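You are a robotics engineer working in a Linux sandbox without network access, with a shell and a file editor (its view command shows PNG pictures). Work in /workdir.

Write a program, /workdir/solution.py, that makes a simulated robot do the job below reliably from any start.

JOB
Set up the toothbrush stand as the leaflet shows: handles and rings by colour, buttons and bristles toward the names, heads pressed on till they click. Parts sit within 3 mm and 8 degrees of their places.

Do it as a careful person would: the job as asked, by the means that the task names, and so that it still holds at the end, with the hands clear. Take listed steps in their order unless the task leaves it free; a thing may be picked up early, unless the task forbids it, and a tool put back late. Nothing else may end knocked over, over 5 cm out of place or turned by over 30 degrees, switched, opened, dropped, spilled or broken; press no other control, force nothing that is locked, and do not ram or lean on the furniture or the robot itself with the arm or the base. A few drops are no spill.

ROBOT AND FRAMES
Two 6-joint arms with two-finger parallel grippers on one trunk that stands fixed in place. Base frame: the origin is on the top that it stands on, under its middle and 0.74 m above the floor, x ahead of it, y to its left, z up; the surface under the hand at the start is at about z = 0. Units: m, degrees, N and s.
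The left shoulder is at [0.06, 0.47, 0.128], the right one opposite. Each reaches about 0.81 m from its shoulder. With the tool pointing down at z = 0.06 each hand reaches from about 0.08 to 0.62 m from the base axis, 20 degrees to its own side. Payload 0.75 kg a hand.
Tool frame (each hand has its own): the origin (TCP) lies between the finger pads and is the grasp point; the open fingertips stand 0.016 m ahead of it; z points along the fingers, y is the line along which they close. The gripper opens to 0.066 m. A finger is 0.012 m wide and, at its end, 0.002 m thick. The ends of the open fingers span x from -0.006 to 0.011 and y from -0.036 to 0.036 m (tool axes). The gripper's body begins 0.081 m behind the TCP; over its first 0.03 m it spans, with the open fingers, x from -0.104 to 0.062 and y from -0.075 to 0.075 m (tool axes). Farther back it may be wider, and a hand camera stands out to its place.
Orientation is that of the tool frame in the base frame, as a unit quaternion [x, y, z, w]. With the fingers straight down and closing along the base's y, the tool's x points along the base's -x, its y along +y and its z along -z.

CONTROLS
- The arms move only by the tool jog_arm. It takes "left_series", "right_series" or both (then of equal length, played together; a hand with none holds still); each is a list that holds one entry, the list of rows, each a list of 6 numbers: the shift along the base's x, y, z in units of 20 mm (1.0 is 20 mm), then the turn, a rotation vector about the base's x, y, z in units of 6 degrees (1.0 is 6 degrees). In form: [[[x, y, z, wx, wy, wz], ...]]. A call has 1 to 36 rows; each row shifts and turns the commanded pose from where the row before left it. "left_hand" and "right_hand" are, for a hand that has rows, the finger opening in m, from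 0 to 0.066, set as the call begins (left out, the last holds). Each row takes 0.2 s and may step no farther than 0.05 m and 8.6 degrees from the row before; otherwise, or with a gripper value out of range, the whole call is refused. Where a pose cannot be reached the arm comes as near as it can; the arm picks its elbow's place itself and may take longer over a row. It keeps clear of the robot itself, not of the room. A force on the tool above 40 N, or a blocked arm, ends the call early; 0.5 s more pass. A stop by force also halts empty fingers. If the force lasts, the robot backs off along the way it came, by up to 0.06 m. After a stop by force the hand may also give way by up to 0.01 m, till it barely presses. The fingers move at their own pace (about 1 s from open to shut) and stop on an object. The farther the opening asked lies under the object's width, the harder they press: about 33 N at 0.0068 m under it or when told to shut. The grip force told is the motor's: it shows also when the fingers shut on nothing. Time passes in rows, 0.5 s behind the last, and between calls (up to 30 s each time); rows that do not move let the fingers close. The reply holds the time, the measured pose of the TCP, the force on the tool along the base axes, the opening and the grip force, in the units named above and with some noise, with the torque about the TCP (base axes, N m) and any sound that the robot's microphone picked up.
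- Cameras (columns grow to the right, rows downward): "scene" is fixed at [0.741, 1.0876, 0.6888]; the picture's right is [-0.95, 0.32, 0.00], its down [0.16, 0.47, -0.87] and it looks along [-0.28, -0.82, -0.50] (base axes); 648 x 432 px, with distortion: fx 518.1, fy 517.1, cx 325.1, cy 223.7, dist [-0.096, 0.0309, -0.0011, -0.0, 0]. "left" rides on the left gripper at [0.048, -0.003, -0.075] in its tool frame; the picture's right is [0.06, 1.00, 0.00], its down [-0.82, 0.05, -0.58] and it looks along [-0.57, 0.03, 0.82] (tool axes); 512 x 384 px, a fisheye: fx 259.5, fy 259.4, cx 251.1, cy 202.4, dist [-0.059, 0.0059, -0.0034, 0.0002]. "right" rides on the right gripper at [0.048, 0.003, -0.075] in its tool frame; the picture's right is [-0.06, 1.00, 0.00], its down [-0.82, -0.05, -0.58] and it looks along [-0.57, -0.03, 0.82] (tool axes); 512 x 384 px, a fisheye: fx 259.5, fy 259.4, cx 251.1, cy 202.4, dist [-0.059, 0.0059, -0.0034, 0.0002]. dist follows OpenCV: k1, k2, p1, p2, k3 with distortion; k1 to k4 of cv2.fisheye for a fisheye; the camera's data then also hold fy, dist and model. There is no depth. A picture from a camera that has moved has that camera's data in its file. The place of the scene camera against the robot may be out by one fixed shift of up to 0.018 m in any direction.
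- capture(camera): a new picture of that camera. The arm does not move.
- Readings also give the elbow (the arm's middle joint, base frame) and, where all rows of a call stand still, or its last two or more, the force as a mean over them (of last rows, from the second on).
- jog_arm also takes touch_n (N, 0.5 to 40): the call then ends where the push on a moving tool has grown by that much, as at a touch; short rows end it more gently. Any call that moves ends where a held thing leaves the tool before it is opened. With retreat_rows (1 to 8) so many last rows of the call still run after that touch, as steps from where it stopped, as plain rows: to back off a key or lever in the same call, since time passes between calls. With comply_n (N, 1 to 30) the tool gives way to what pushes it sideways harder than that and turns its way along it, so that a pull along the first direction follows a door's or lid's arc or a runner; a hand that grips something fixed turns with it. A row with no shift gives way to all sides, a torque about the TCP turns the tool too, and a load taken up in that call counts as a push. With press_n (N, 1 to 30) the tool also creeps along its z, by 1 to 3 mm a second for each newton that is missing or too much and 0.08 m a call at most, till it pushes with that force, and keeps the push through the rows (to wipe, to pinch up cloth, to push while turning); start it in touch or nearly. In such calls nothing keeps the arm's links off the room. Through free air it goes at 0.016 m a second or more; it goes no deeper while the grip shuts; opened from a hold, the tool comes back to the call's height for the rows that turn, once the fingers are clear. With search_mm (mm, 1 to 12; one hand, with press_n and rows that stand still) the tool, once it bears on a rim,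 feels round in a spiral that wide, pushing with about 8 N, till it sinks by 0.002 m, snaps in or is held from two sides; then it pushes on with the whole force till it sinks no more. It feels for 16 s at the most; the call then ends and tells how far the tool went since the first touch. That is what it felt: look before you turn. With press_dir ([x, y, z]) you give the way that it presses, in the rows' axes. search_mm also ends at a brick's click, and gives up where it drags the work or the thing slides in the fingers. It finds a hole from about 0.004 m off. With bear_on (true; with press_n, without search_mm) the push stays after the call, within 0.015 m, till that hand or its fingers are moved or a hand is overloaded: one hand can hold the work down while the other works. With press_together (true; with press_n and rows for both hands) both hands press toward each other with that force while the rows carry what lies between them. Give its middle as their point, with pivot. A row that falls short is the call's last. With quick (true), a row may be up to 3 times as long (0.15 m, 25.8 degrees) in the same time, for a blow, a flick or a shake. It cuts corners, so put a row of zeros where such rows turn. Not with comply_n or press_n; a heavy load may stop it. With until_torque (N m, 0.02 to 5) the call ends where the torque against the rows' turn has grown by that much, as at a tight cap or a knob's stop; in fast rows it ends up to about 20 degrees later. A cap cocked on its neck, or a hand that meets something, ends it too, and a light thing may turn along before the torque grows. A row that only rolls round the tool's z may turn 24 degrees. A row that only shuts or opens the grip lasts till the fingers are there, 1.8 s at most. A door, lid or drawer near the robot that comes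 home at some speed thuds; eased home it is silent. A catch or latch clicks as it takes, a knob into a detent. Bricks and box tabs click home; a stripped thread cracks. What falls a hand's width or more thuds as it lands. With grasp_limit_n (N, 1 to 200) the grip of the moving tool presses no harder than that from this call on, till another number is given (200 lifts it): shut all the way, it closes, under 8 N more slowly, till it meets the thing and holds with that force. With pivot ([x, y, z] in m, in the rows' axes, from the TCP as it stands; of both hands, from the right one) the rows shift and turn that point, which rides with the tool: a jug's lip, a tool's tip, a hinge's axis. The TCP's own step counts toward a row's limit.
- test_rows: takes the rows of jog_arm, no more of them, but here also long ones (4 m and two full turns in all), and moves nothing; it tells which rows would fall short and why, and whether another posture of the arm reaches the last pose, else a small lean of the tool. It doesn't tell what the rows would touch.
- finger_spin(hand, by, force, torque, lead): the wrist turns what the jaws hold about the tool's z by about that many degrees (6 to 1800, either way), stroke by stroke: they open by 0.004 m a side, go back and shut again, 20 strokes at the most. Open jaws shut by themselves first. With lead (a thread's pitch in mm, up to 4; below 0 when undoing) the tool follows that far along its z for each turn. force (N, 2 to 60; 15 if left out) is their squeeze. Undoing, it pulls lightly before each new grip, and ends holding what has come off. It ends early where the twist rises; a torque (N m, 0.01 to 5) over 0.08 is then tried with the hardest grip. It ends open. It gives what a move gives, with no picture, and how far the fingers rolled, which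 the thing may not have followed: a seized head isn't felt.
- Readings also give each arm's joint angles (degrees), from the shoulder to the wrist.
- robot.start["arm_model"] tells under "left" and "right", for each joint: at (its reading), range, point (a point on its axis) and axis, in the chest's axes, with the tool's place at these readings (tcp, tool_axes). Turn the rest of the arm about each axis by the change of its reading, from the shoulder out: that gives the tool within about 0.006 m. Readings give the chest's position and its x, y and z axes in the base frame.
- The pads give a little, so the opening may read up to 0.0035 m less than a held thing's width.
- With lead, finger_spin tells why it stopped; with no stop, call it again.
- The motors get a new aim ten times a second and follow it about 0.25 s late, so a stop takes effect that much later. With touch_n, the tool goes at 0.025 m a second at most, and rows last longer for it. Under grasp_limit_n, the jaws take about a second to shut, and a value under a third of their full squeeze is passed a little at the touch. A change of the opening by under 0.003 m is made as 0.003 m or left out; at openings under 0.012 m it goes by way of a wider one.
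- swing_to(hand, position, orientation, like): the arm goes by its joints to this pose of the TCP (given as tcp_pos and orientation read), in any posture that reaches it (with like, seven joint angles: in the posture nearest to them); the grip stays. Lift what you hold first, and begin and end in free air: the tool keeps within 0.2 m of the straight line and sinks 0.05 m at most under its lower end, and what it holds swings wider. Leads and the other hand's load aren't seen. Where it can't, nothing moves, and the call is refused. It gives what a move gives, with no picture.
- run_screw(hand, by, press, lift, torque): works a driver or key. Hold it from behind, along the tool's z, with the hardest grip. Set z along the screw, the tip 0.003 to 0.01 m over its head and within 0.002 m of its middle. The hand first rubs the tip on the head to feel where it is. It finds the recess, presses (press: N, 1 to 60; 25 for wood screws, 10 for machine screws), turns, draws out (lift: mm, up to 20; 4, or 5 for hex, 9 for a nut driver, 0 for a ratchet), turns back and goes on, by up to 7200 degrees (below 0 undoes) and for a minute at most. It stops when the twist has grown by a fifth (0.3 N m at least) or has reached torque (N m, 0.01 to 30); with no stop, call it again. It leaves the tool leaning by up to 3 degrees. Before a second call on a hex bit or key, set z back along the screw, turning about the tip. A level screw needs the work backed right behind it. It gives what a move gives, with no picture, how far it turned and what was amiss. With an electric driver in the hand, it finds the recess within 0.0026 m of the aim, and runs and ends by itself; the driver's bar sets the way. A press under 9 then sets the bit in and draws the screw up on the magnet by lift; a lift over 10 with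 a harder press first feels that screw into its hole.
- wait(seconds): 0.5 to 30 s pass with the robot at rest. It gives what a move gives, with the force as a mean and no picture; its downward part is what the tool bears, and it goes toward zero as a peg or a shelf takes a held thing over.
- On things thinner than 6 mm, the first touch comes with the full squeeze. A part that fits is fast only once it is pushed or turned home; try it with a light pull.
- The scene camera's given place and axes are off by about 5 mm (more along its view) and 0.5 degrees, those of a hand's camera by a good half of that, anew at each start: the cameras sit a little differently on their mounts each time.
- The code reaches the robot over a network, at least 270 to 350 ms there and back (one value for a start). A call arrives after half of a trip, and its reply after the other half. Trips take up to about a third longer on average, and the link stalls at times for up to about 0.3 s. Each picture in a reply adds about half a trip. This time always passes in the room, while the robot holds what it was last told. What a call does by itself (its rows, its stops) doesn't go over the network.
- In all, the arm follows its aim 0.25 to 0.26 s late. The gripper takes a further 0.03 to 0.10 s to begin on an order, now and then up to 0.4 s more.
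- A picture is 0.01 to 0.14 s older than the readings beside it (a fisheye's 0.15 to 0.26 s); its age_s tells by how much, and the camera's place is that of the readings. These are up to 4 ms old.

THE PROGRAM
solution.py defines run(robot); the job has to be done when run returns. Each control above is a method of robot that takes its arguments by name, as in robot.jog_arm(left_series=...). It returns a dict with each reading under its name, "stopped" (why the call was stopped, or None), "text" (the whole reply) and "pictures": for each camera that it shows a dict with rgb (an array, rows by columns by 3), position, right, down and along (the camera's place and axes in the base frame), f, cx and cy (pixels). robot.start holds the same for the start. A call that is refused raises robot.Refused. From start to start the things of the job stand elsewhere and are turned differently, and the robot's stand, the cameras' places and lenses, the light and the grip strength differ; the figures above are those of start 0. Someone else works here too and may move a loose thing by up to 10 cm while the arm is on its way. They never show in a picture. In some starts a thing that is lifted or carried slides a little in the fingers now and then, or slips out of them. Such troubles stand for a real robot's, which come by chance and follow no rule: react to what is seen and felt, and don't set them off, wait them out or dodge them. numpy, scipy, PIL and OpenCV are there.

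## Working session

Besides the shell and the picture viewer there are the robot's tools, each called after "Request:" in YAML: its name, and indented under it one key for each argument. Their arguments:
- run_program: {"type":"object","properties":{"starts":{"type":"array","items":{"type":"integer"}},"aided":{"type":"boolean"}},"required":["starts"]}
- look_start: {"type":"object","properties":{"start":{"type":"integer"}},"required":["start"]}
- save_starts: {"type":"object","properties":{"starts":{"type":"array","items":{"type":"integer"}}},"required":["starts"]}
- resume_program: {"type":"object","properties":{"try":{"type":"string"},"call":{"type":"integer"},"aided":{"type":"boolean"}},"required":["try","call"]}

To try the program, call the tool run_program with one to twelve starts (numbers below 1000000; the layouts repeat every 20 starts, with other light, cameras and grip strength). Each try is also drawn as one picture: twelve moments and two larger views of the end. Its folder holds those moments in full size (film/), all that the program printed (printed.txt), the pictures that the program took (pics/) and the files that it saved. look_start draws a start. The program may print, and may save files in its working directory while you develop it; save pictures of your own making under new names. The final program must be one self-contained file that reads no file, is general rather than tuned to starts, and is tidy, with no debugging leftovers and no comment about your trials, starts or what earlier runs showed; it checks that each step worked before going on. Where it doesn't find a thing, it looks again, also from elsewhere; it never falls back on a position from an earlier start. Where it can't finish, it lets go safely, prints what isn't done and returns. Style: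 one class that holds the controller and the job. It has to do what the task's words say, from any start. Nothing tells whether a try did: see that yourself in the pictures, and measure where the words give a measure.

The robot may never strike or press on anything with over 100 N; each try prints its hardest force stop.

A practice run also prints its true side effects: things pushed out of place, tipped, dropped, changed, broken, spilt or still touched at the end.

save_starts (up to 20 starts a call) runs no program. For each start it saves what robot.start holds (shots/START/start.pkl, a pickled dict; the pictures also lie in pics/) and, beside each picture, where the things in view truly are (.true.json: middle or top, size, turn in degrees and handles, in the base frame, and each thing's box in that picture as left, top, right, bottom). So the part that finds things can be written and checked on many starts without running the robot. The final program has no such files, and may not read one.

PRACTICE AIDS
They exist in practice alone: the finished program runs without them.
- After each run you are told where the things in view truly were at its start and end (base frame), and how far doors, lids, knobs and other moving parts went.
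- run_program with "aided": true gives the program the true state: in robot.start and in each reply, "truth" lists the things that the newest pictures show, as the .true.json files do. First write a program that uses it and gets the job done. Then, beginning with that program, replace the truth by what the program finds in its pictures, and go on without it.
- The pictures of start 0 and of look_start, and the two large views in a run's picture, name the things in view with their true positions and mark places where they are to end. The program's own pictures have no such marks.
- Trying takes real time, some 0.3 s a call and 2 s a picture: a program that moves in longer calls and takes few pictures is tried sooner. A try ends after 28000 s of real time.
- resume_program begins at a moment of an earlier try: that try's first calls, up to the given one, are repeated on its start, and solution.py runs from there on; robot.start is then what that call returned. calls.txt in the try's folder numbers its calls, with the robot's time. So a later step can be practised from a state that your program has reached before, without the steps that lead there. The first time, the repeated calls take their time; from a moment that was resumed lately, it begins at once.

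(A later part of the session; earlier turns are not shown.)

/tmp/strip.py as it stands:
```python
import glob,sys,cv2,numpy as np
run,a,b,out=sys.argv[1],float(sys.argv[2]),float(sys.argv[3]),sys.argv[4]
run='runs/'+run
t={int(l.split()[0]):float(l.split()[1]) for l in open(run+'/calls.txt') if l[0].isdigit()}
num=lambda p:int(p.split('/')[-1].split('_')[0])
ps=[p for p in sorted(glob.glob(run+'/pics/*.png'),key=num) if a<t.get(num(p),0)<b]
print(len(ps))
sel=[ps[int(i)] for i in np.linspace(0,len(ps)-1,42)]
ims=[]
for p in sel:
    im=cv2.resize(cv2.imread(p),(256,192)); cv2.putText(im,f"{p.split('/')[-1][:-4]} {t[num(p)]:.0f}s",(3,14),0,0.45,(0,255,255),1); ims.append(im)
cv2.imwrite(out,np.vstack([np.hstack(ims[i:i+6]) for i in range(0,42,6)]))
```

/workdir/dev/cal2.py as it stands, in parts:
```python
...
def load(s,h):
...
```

View /tmp/a.png

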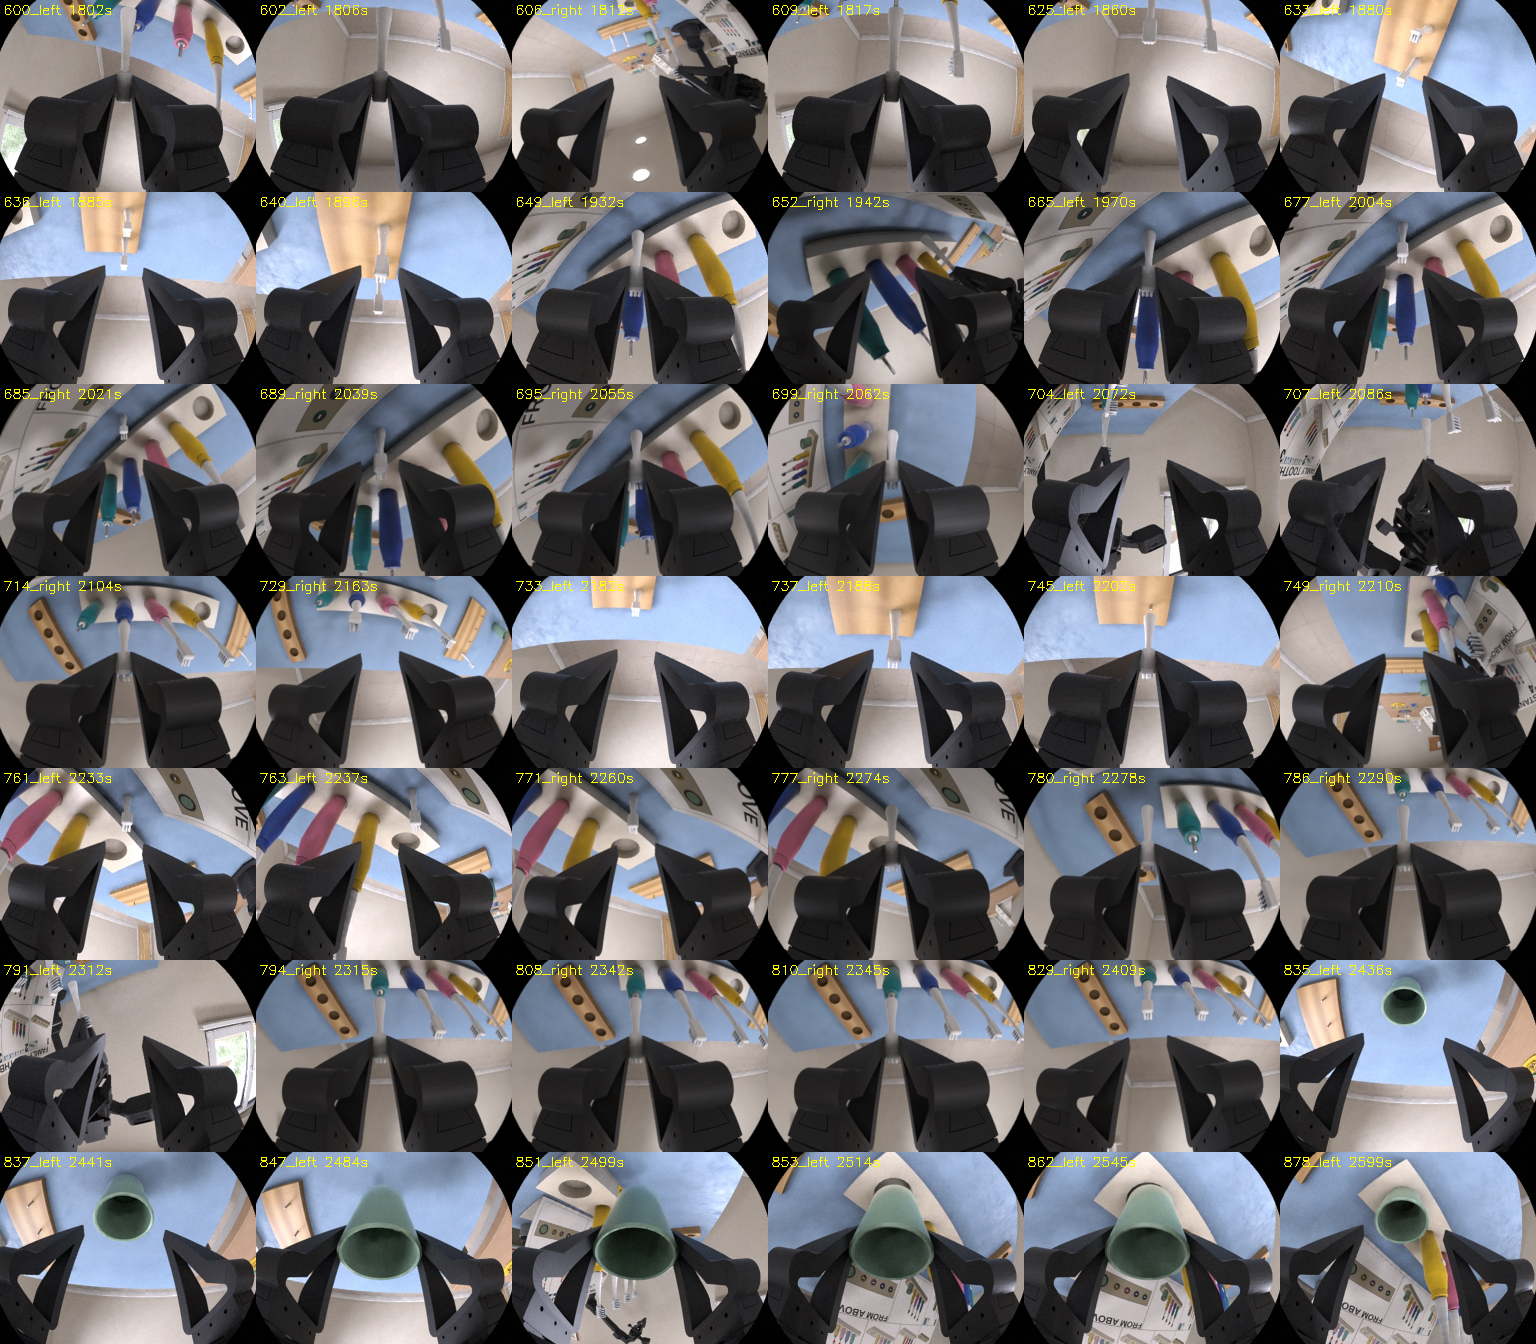

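View /tmp/b.png

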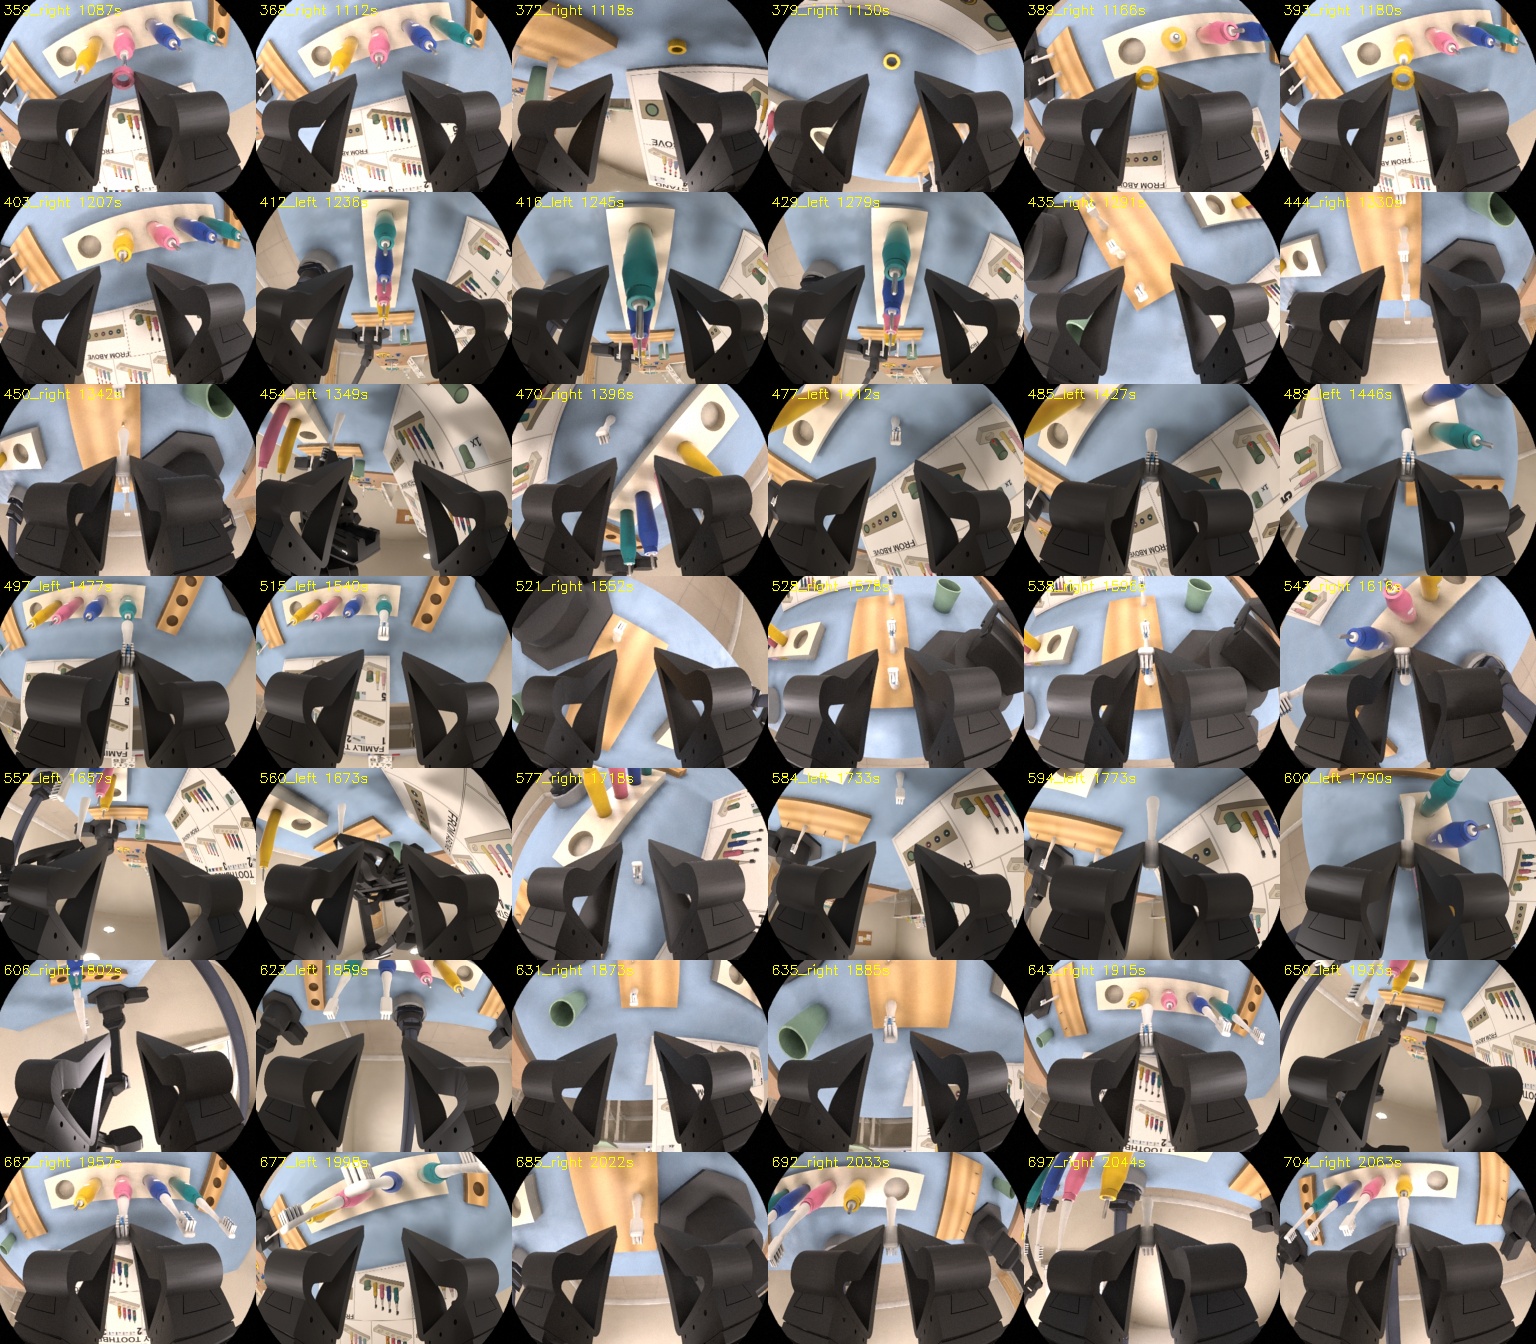

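View /tmp/c.png

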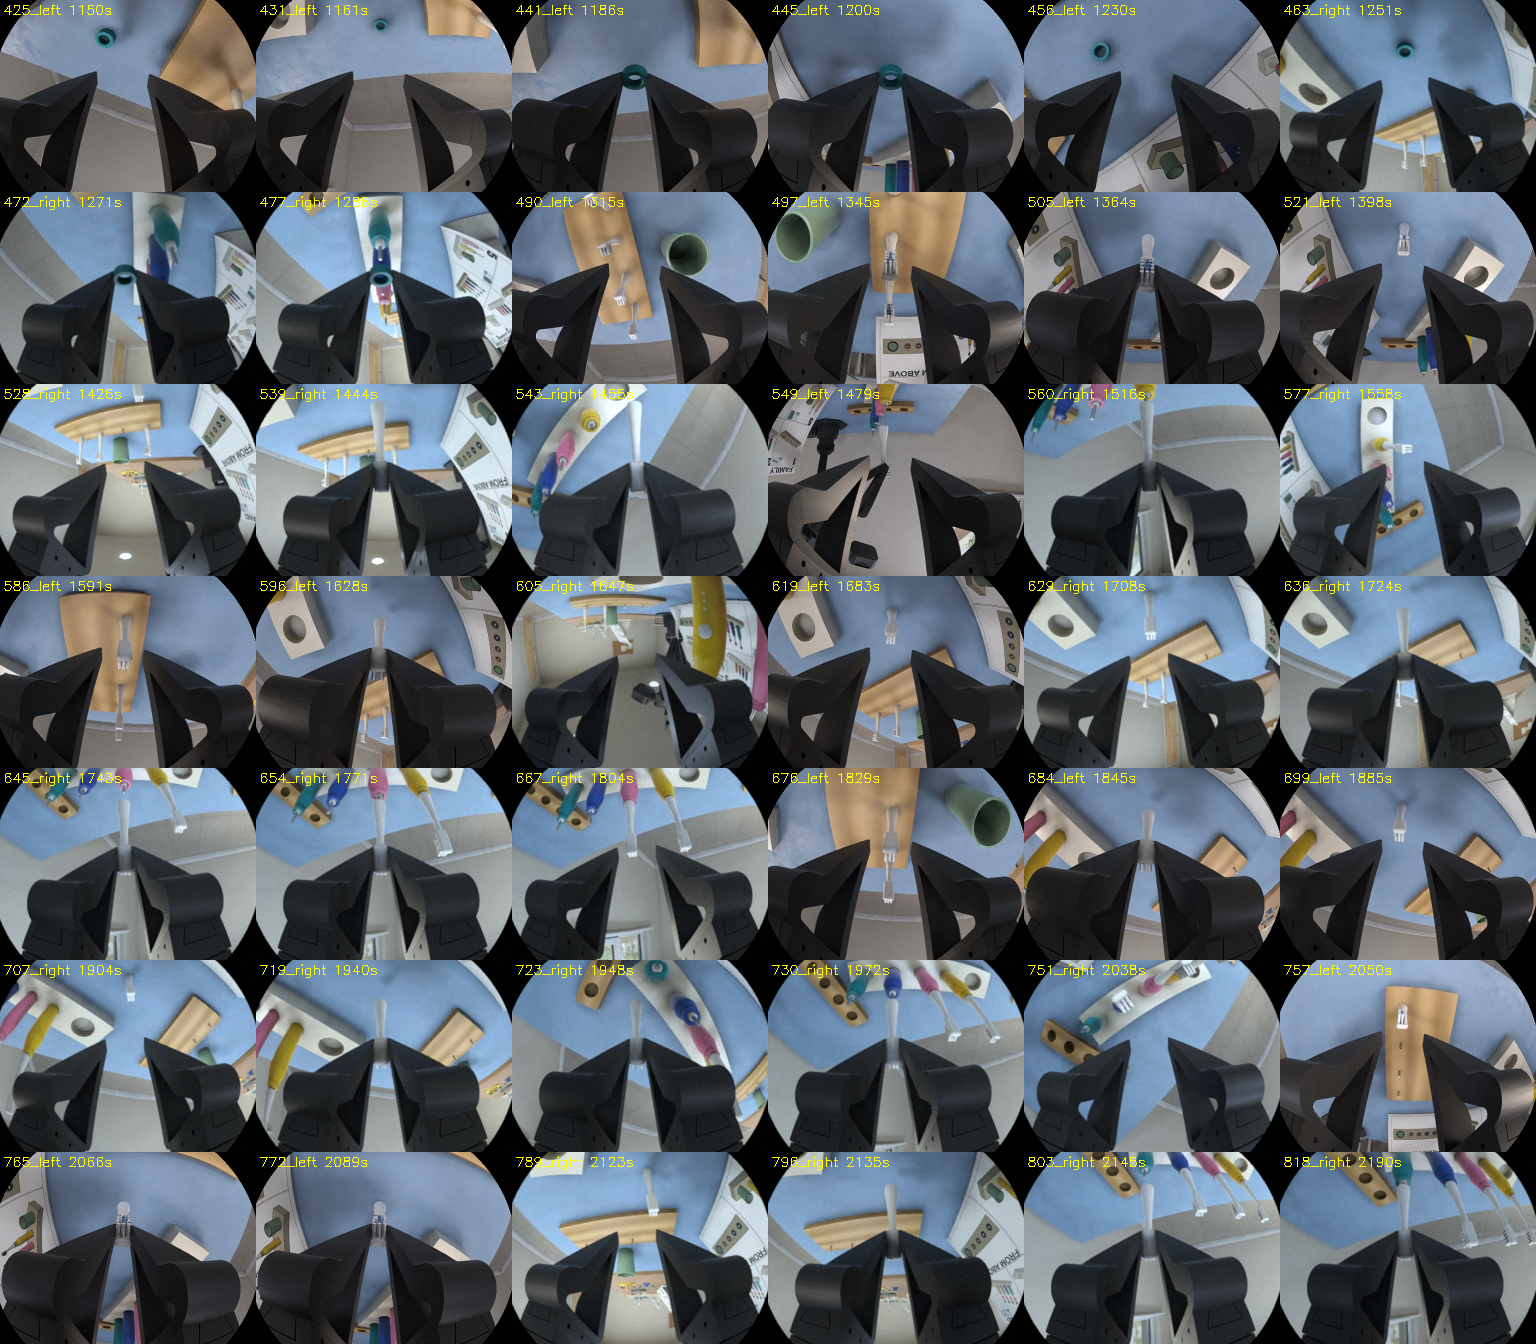

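```bash
cd /workdir && sed -n 536,562p runs/049_start311/calls.txt; ls runs/049_start317/film runs/048_start300/film | head -40; python3 - <<'E'
import glob,json,cv2,numpy as np
num=lambda p:int(p.split('/')[-1].split('_')[0])
for p in sorted(glob.glob('runs/049_start311/pics/*.json'),key=num):
    if 538<=num(p)<=562 and 'true' not in p:
        j=json.load(open(p)); print(p.split('/')[-1],np.round(j['position'],3),np.round(j['along'],2))
rows=[]
for r in ('049_start317','048_start300'):
    fs=sorted(glob.glob(f'runs/{r}/film/*.png'))[:6]
    ims=[cv2.resize(cv2.imread(f),(540,360)) for f in fs]
    for im,f in zip(ims,fs): cv2.putText(im,r[-3:]+' '+f.split('/')[-1],(3,16),0,0.55,(0,255,255),1)
    rows+= [np.hstack(ims[:3]),np.hstack(ims[3:])]
cv2.imwrite('/tmp/a.png',np.vstack(rows))
ps=[p for p in sorted(glob.glob('runs/049_start311/pics/*.png'),key=num) if 538<=num(p)<=562]
ims=[cv2.resize(cv2.imread(p),(384,288)) for p in ps]
for im,f in zip(ims,ps): cv2.putText(im,f.split('/')[-1],(3,16),0,0.55,(0,255,255),1)
while len(ims)%4: ims.append(np.zeros_like(ims[0]))
cv2.imwrite('/tmp/b.png',np.vstack([np.hstack(ims[i:i+4]) for i in range(0,len(ims),4)]))
E
```

```text
536 1591.6 s jog_arm
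537 1593.0 s jog_arm
538 1595.5 s jog_arm
539 1599.3 s jog_arm
540 1599.6 s capture
541 1605.6 s jog_arm
542 1606.0 s capture
543 1616.2 s jog_arm
544 1620.0 s jog_arm
545 1620.4 s capture
546 1629.4 s jog_arm
547 1632.5 s jog_arm
548 1632.8 s capture
549 1642.2 s jog_arm
550 1648.5 s jog_arm
551 1648.8 s capture
552 1657.3 s jog_arm
553 1659.7 s jog_arm
554 1660.1 s capture
555 1662.6 s jog_arm
556 1664.8 s jog_arm
557 1667.1 s jog_arm
558 1667.5 s capture
559 1670.5 s jog_arm
560 1672.9 s jog_arm
561 1675.2 s jog_arm
562 1677.5 s jog_arm
runs/048_start300/film:
00_0s.png
01_45s.png
02_136s.png
03_241s.png
04_343s.png
05_538s.png
06_751s.png
07_1092s.png
08_1279s.png
09_1585s.png
10_1855s.png
11_2247s.png

runs/049_start317/film:
00_0s.png
01_54s.png
02_161s.png
03_236s.png
04_387s.png
05_614s.png
06_954s.png
07_1241s.png
08_1547s.png
09_1811s.png
10_2235s.png
11_2667s.png
538_right.json [ 0.004 -0.326  0.208] [ 0.23  0.1  -0.97]
541_right.json [0.14  0.068 0.257] [-0.04 -0.17 -0.98]
543_right.json [0.107 0.035 0.238] [ 0.04  0.34 -0.94]
547_right.json [0.313 0.001 0.216] [-0.6   0.71 -0.37]
550_right.json [0.122 0.06  0.341] [ 0.32  0.07 -0.95]
552_left.json [0.248 0.178 0.278] [-0.07 -1.   -0.03]
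557_right.json [ 0.274 -0.174  0.185] [-0.07  0.19 -0.98]
560_left.json [ 0.386 -0.029  0.191] [-0.41 -0.89 -0.17]
```

View /tmp/a.png

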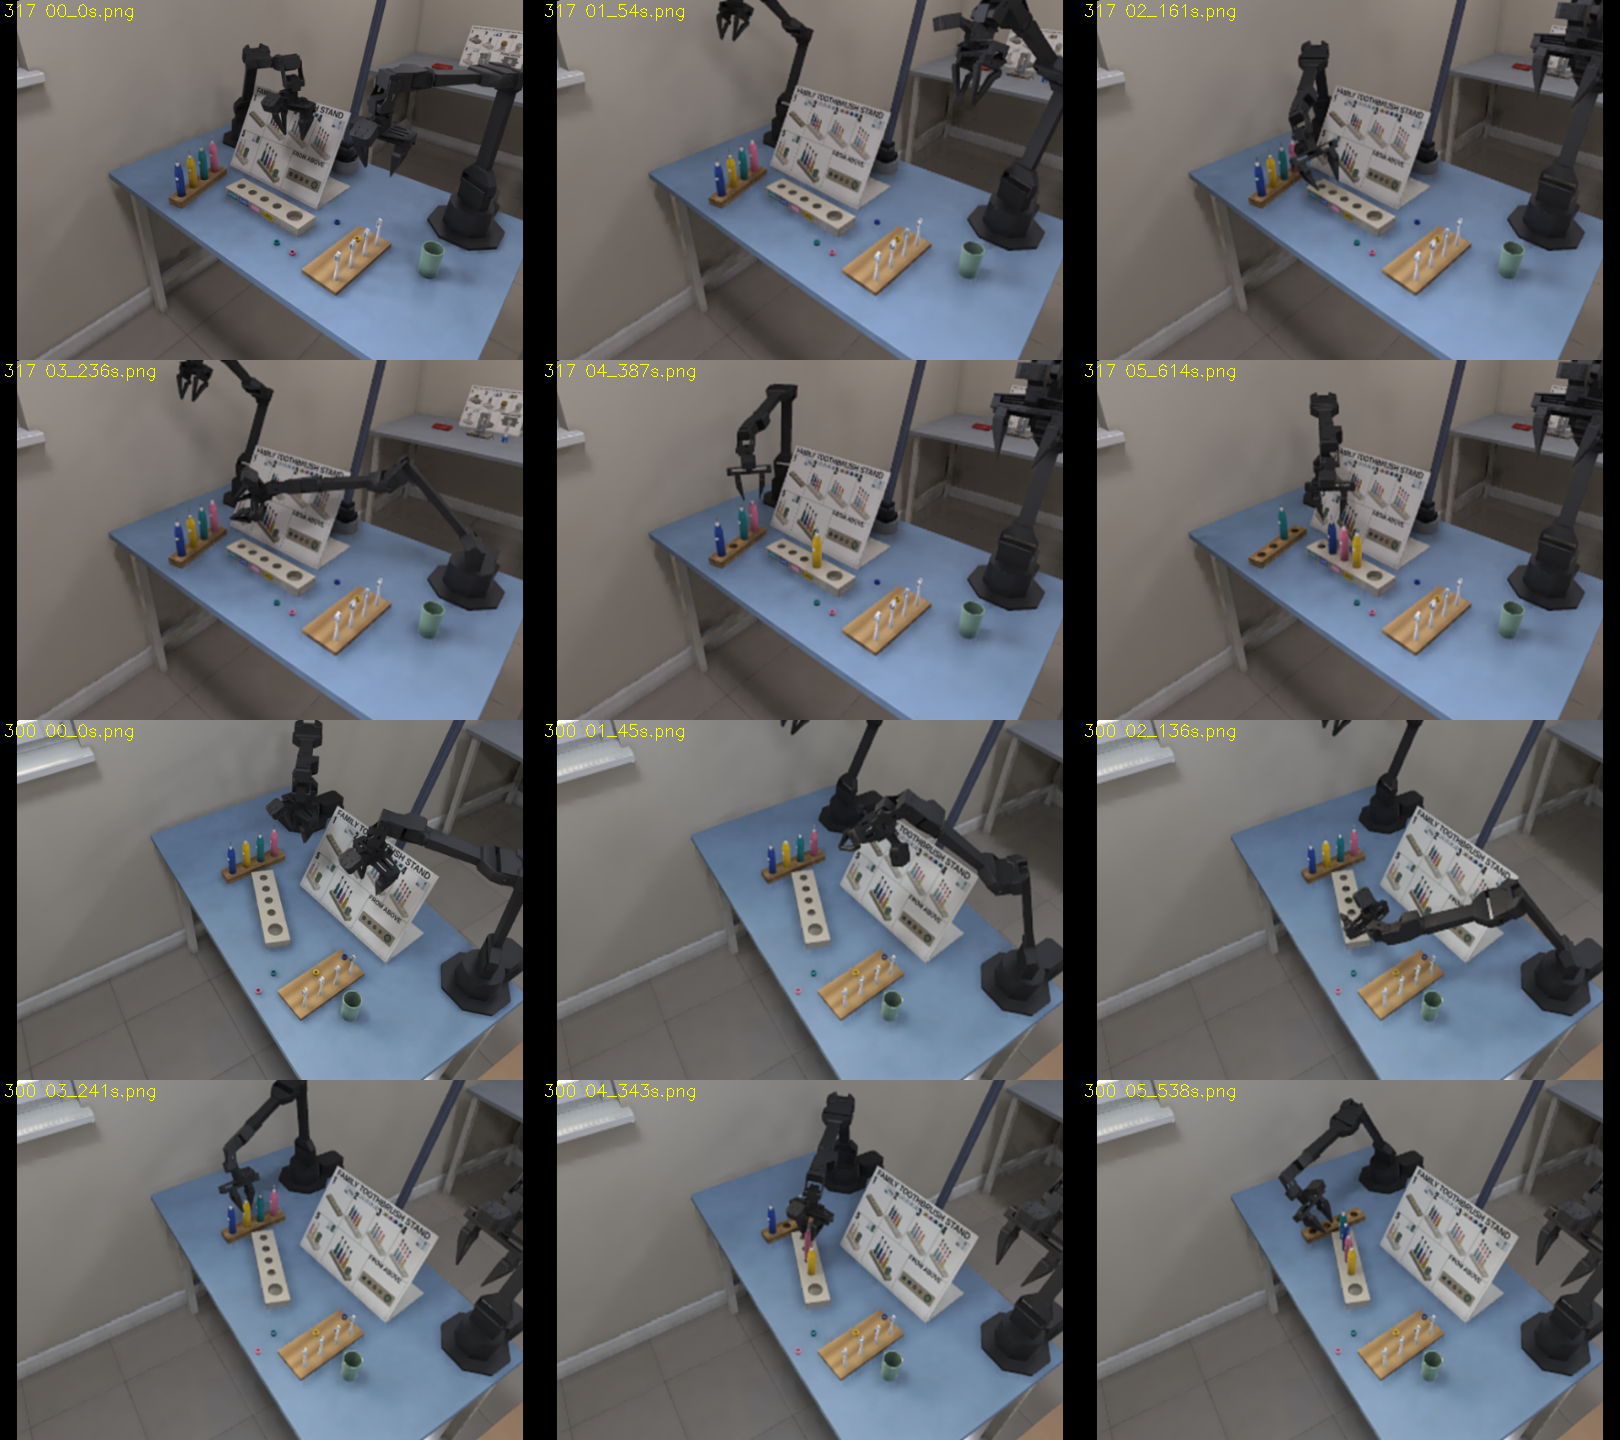

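View /tmp/b.png

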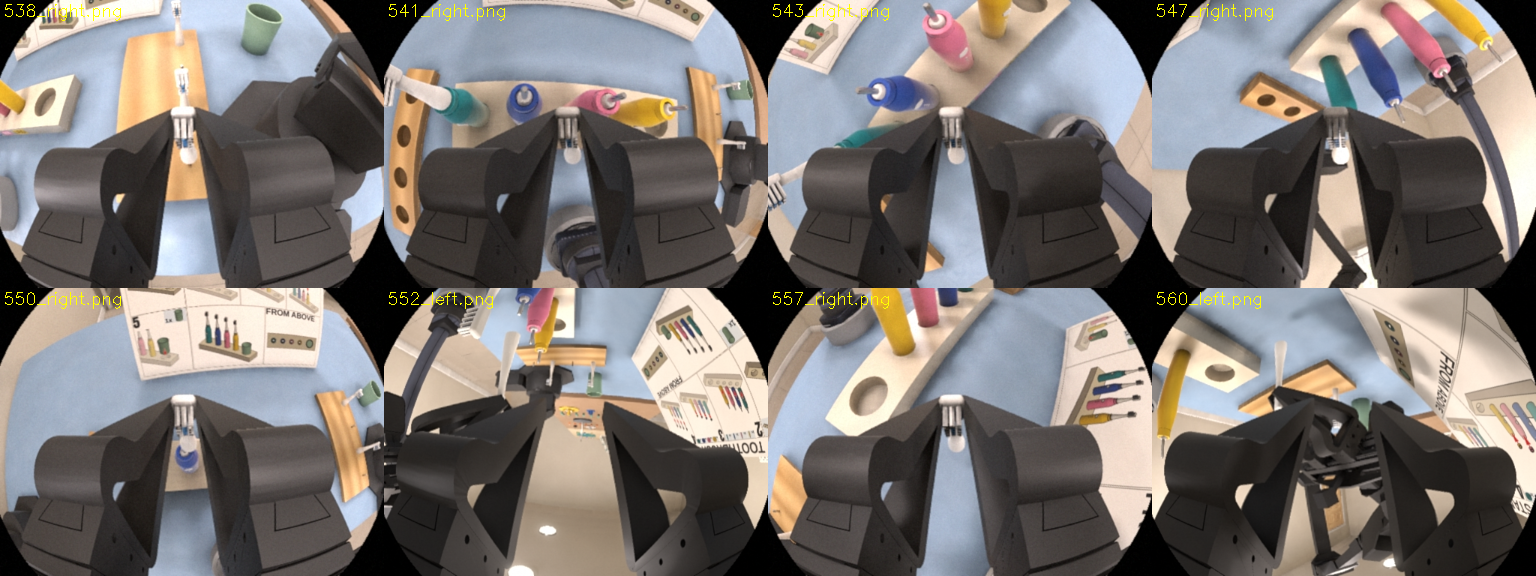

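```bash
cd /workdir && python3 /tmp/strip.py 049_start317 700 1800 /tmp/a.png; ls runs/049_start317/pics | grep scene.png; cmp solution.py runs/049_start319/solution.py && echo final-unchanged; grep -n "print(" solution.py; grep -c "#" solution.py
```

```text
107
000_scene.png
012_scene.png
final-unchanged
2621:        print('Setback:', setback)
2685:            print('Nothing is done: the stand cannot be found.')
2702:                print('Not done:', part.name, '' if part.holder is self.stand else 'on the ' + part.holder.name)
44
```

View /tmp/a.png

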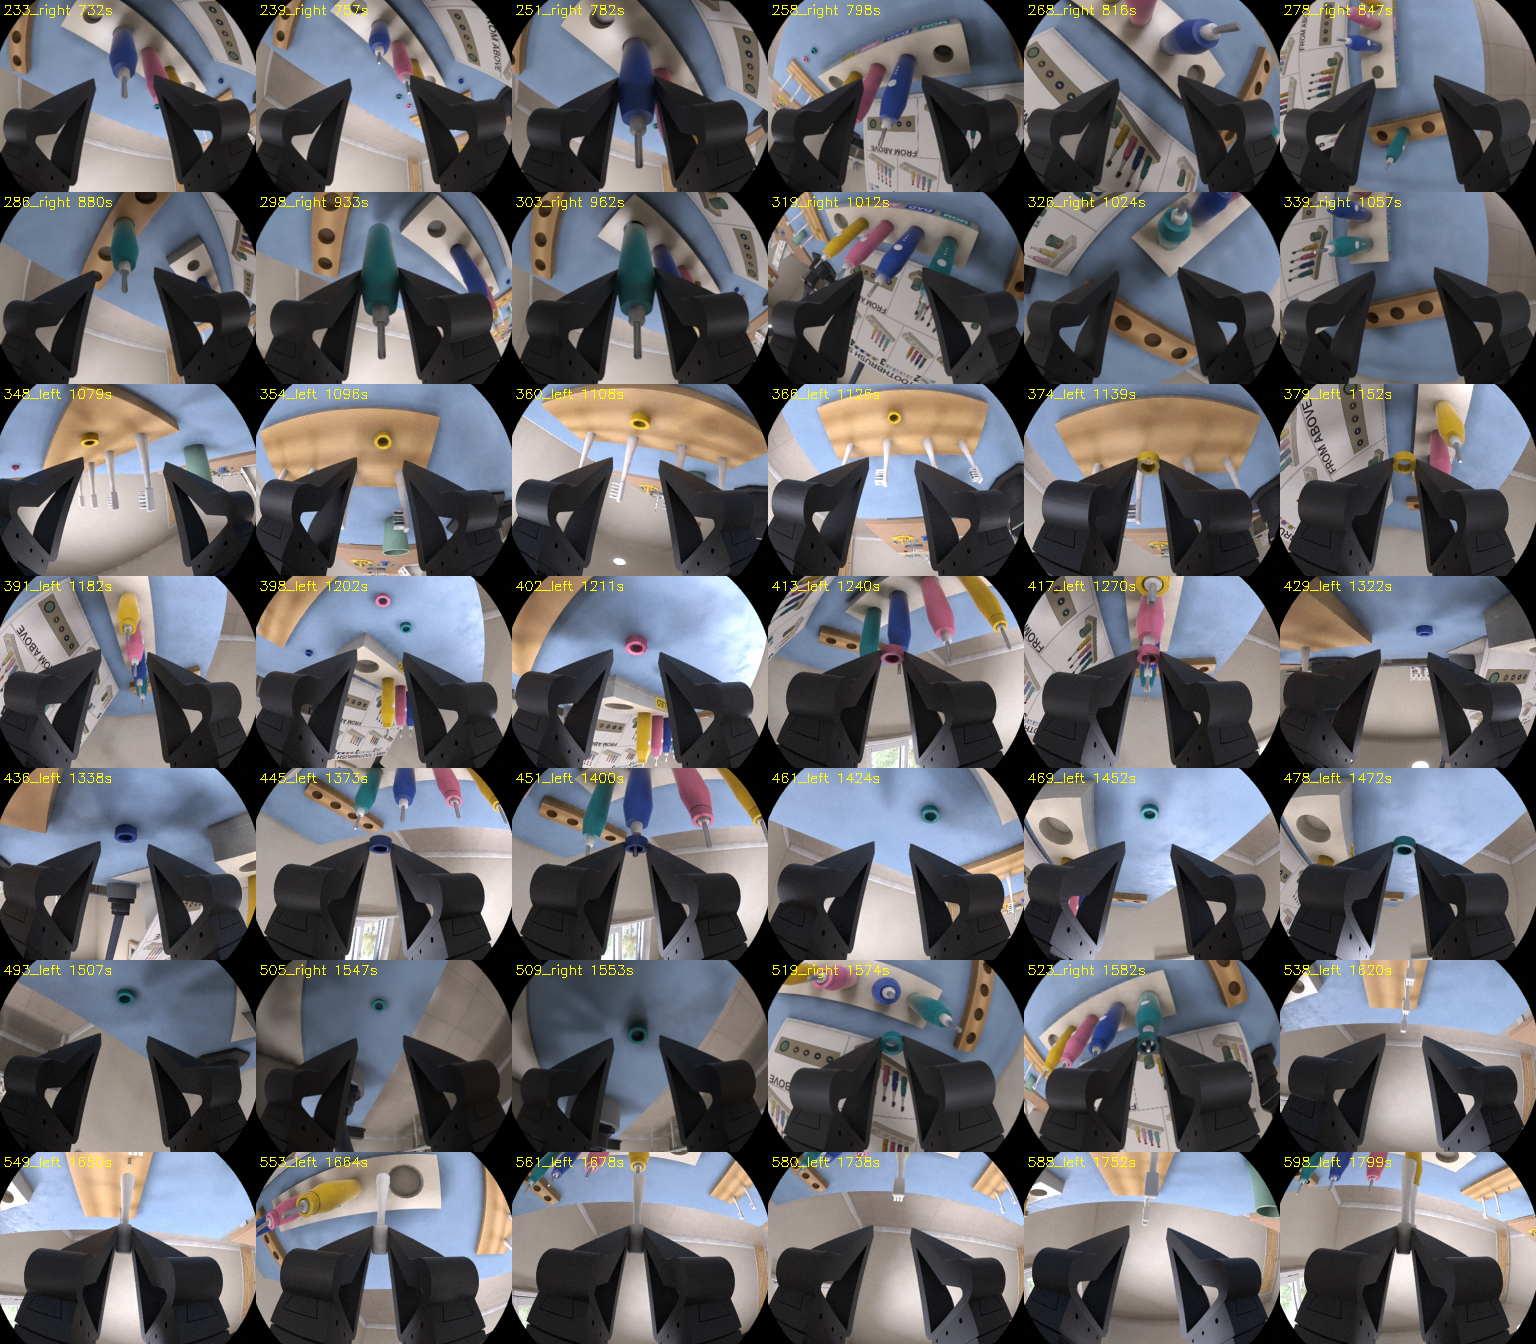

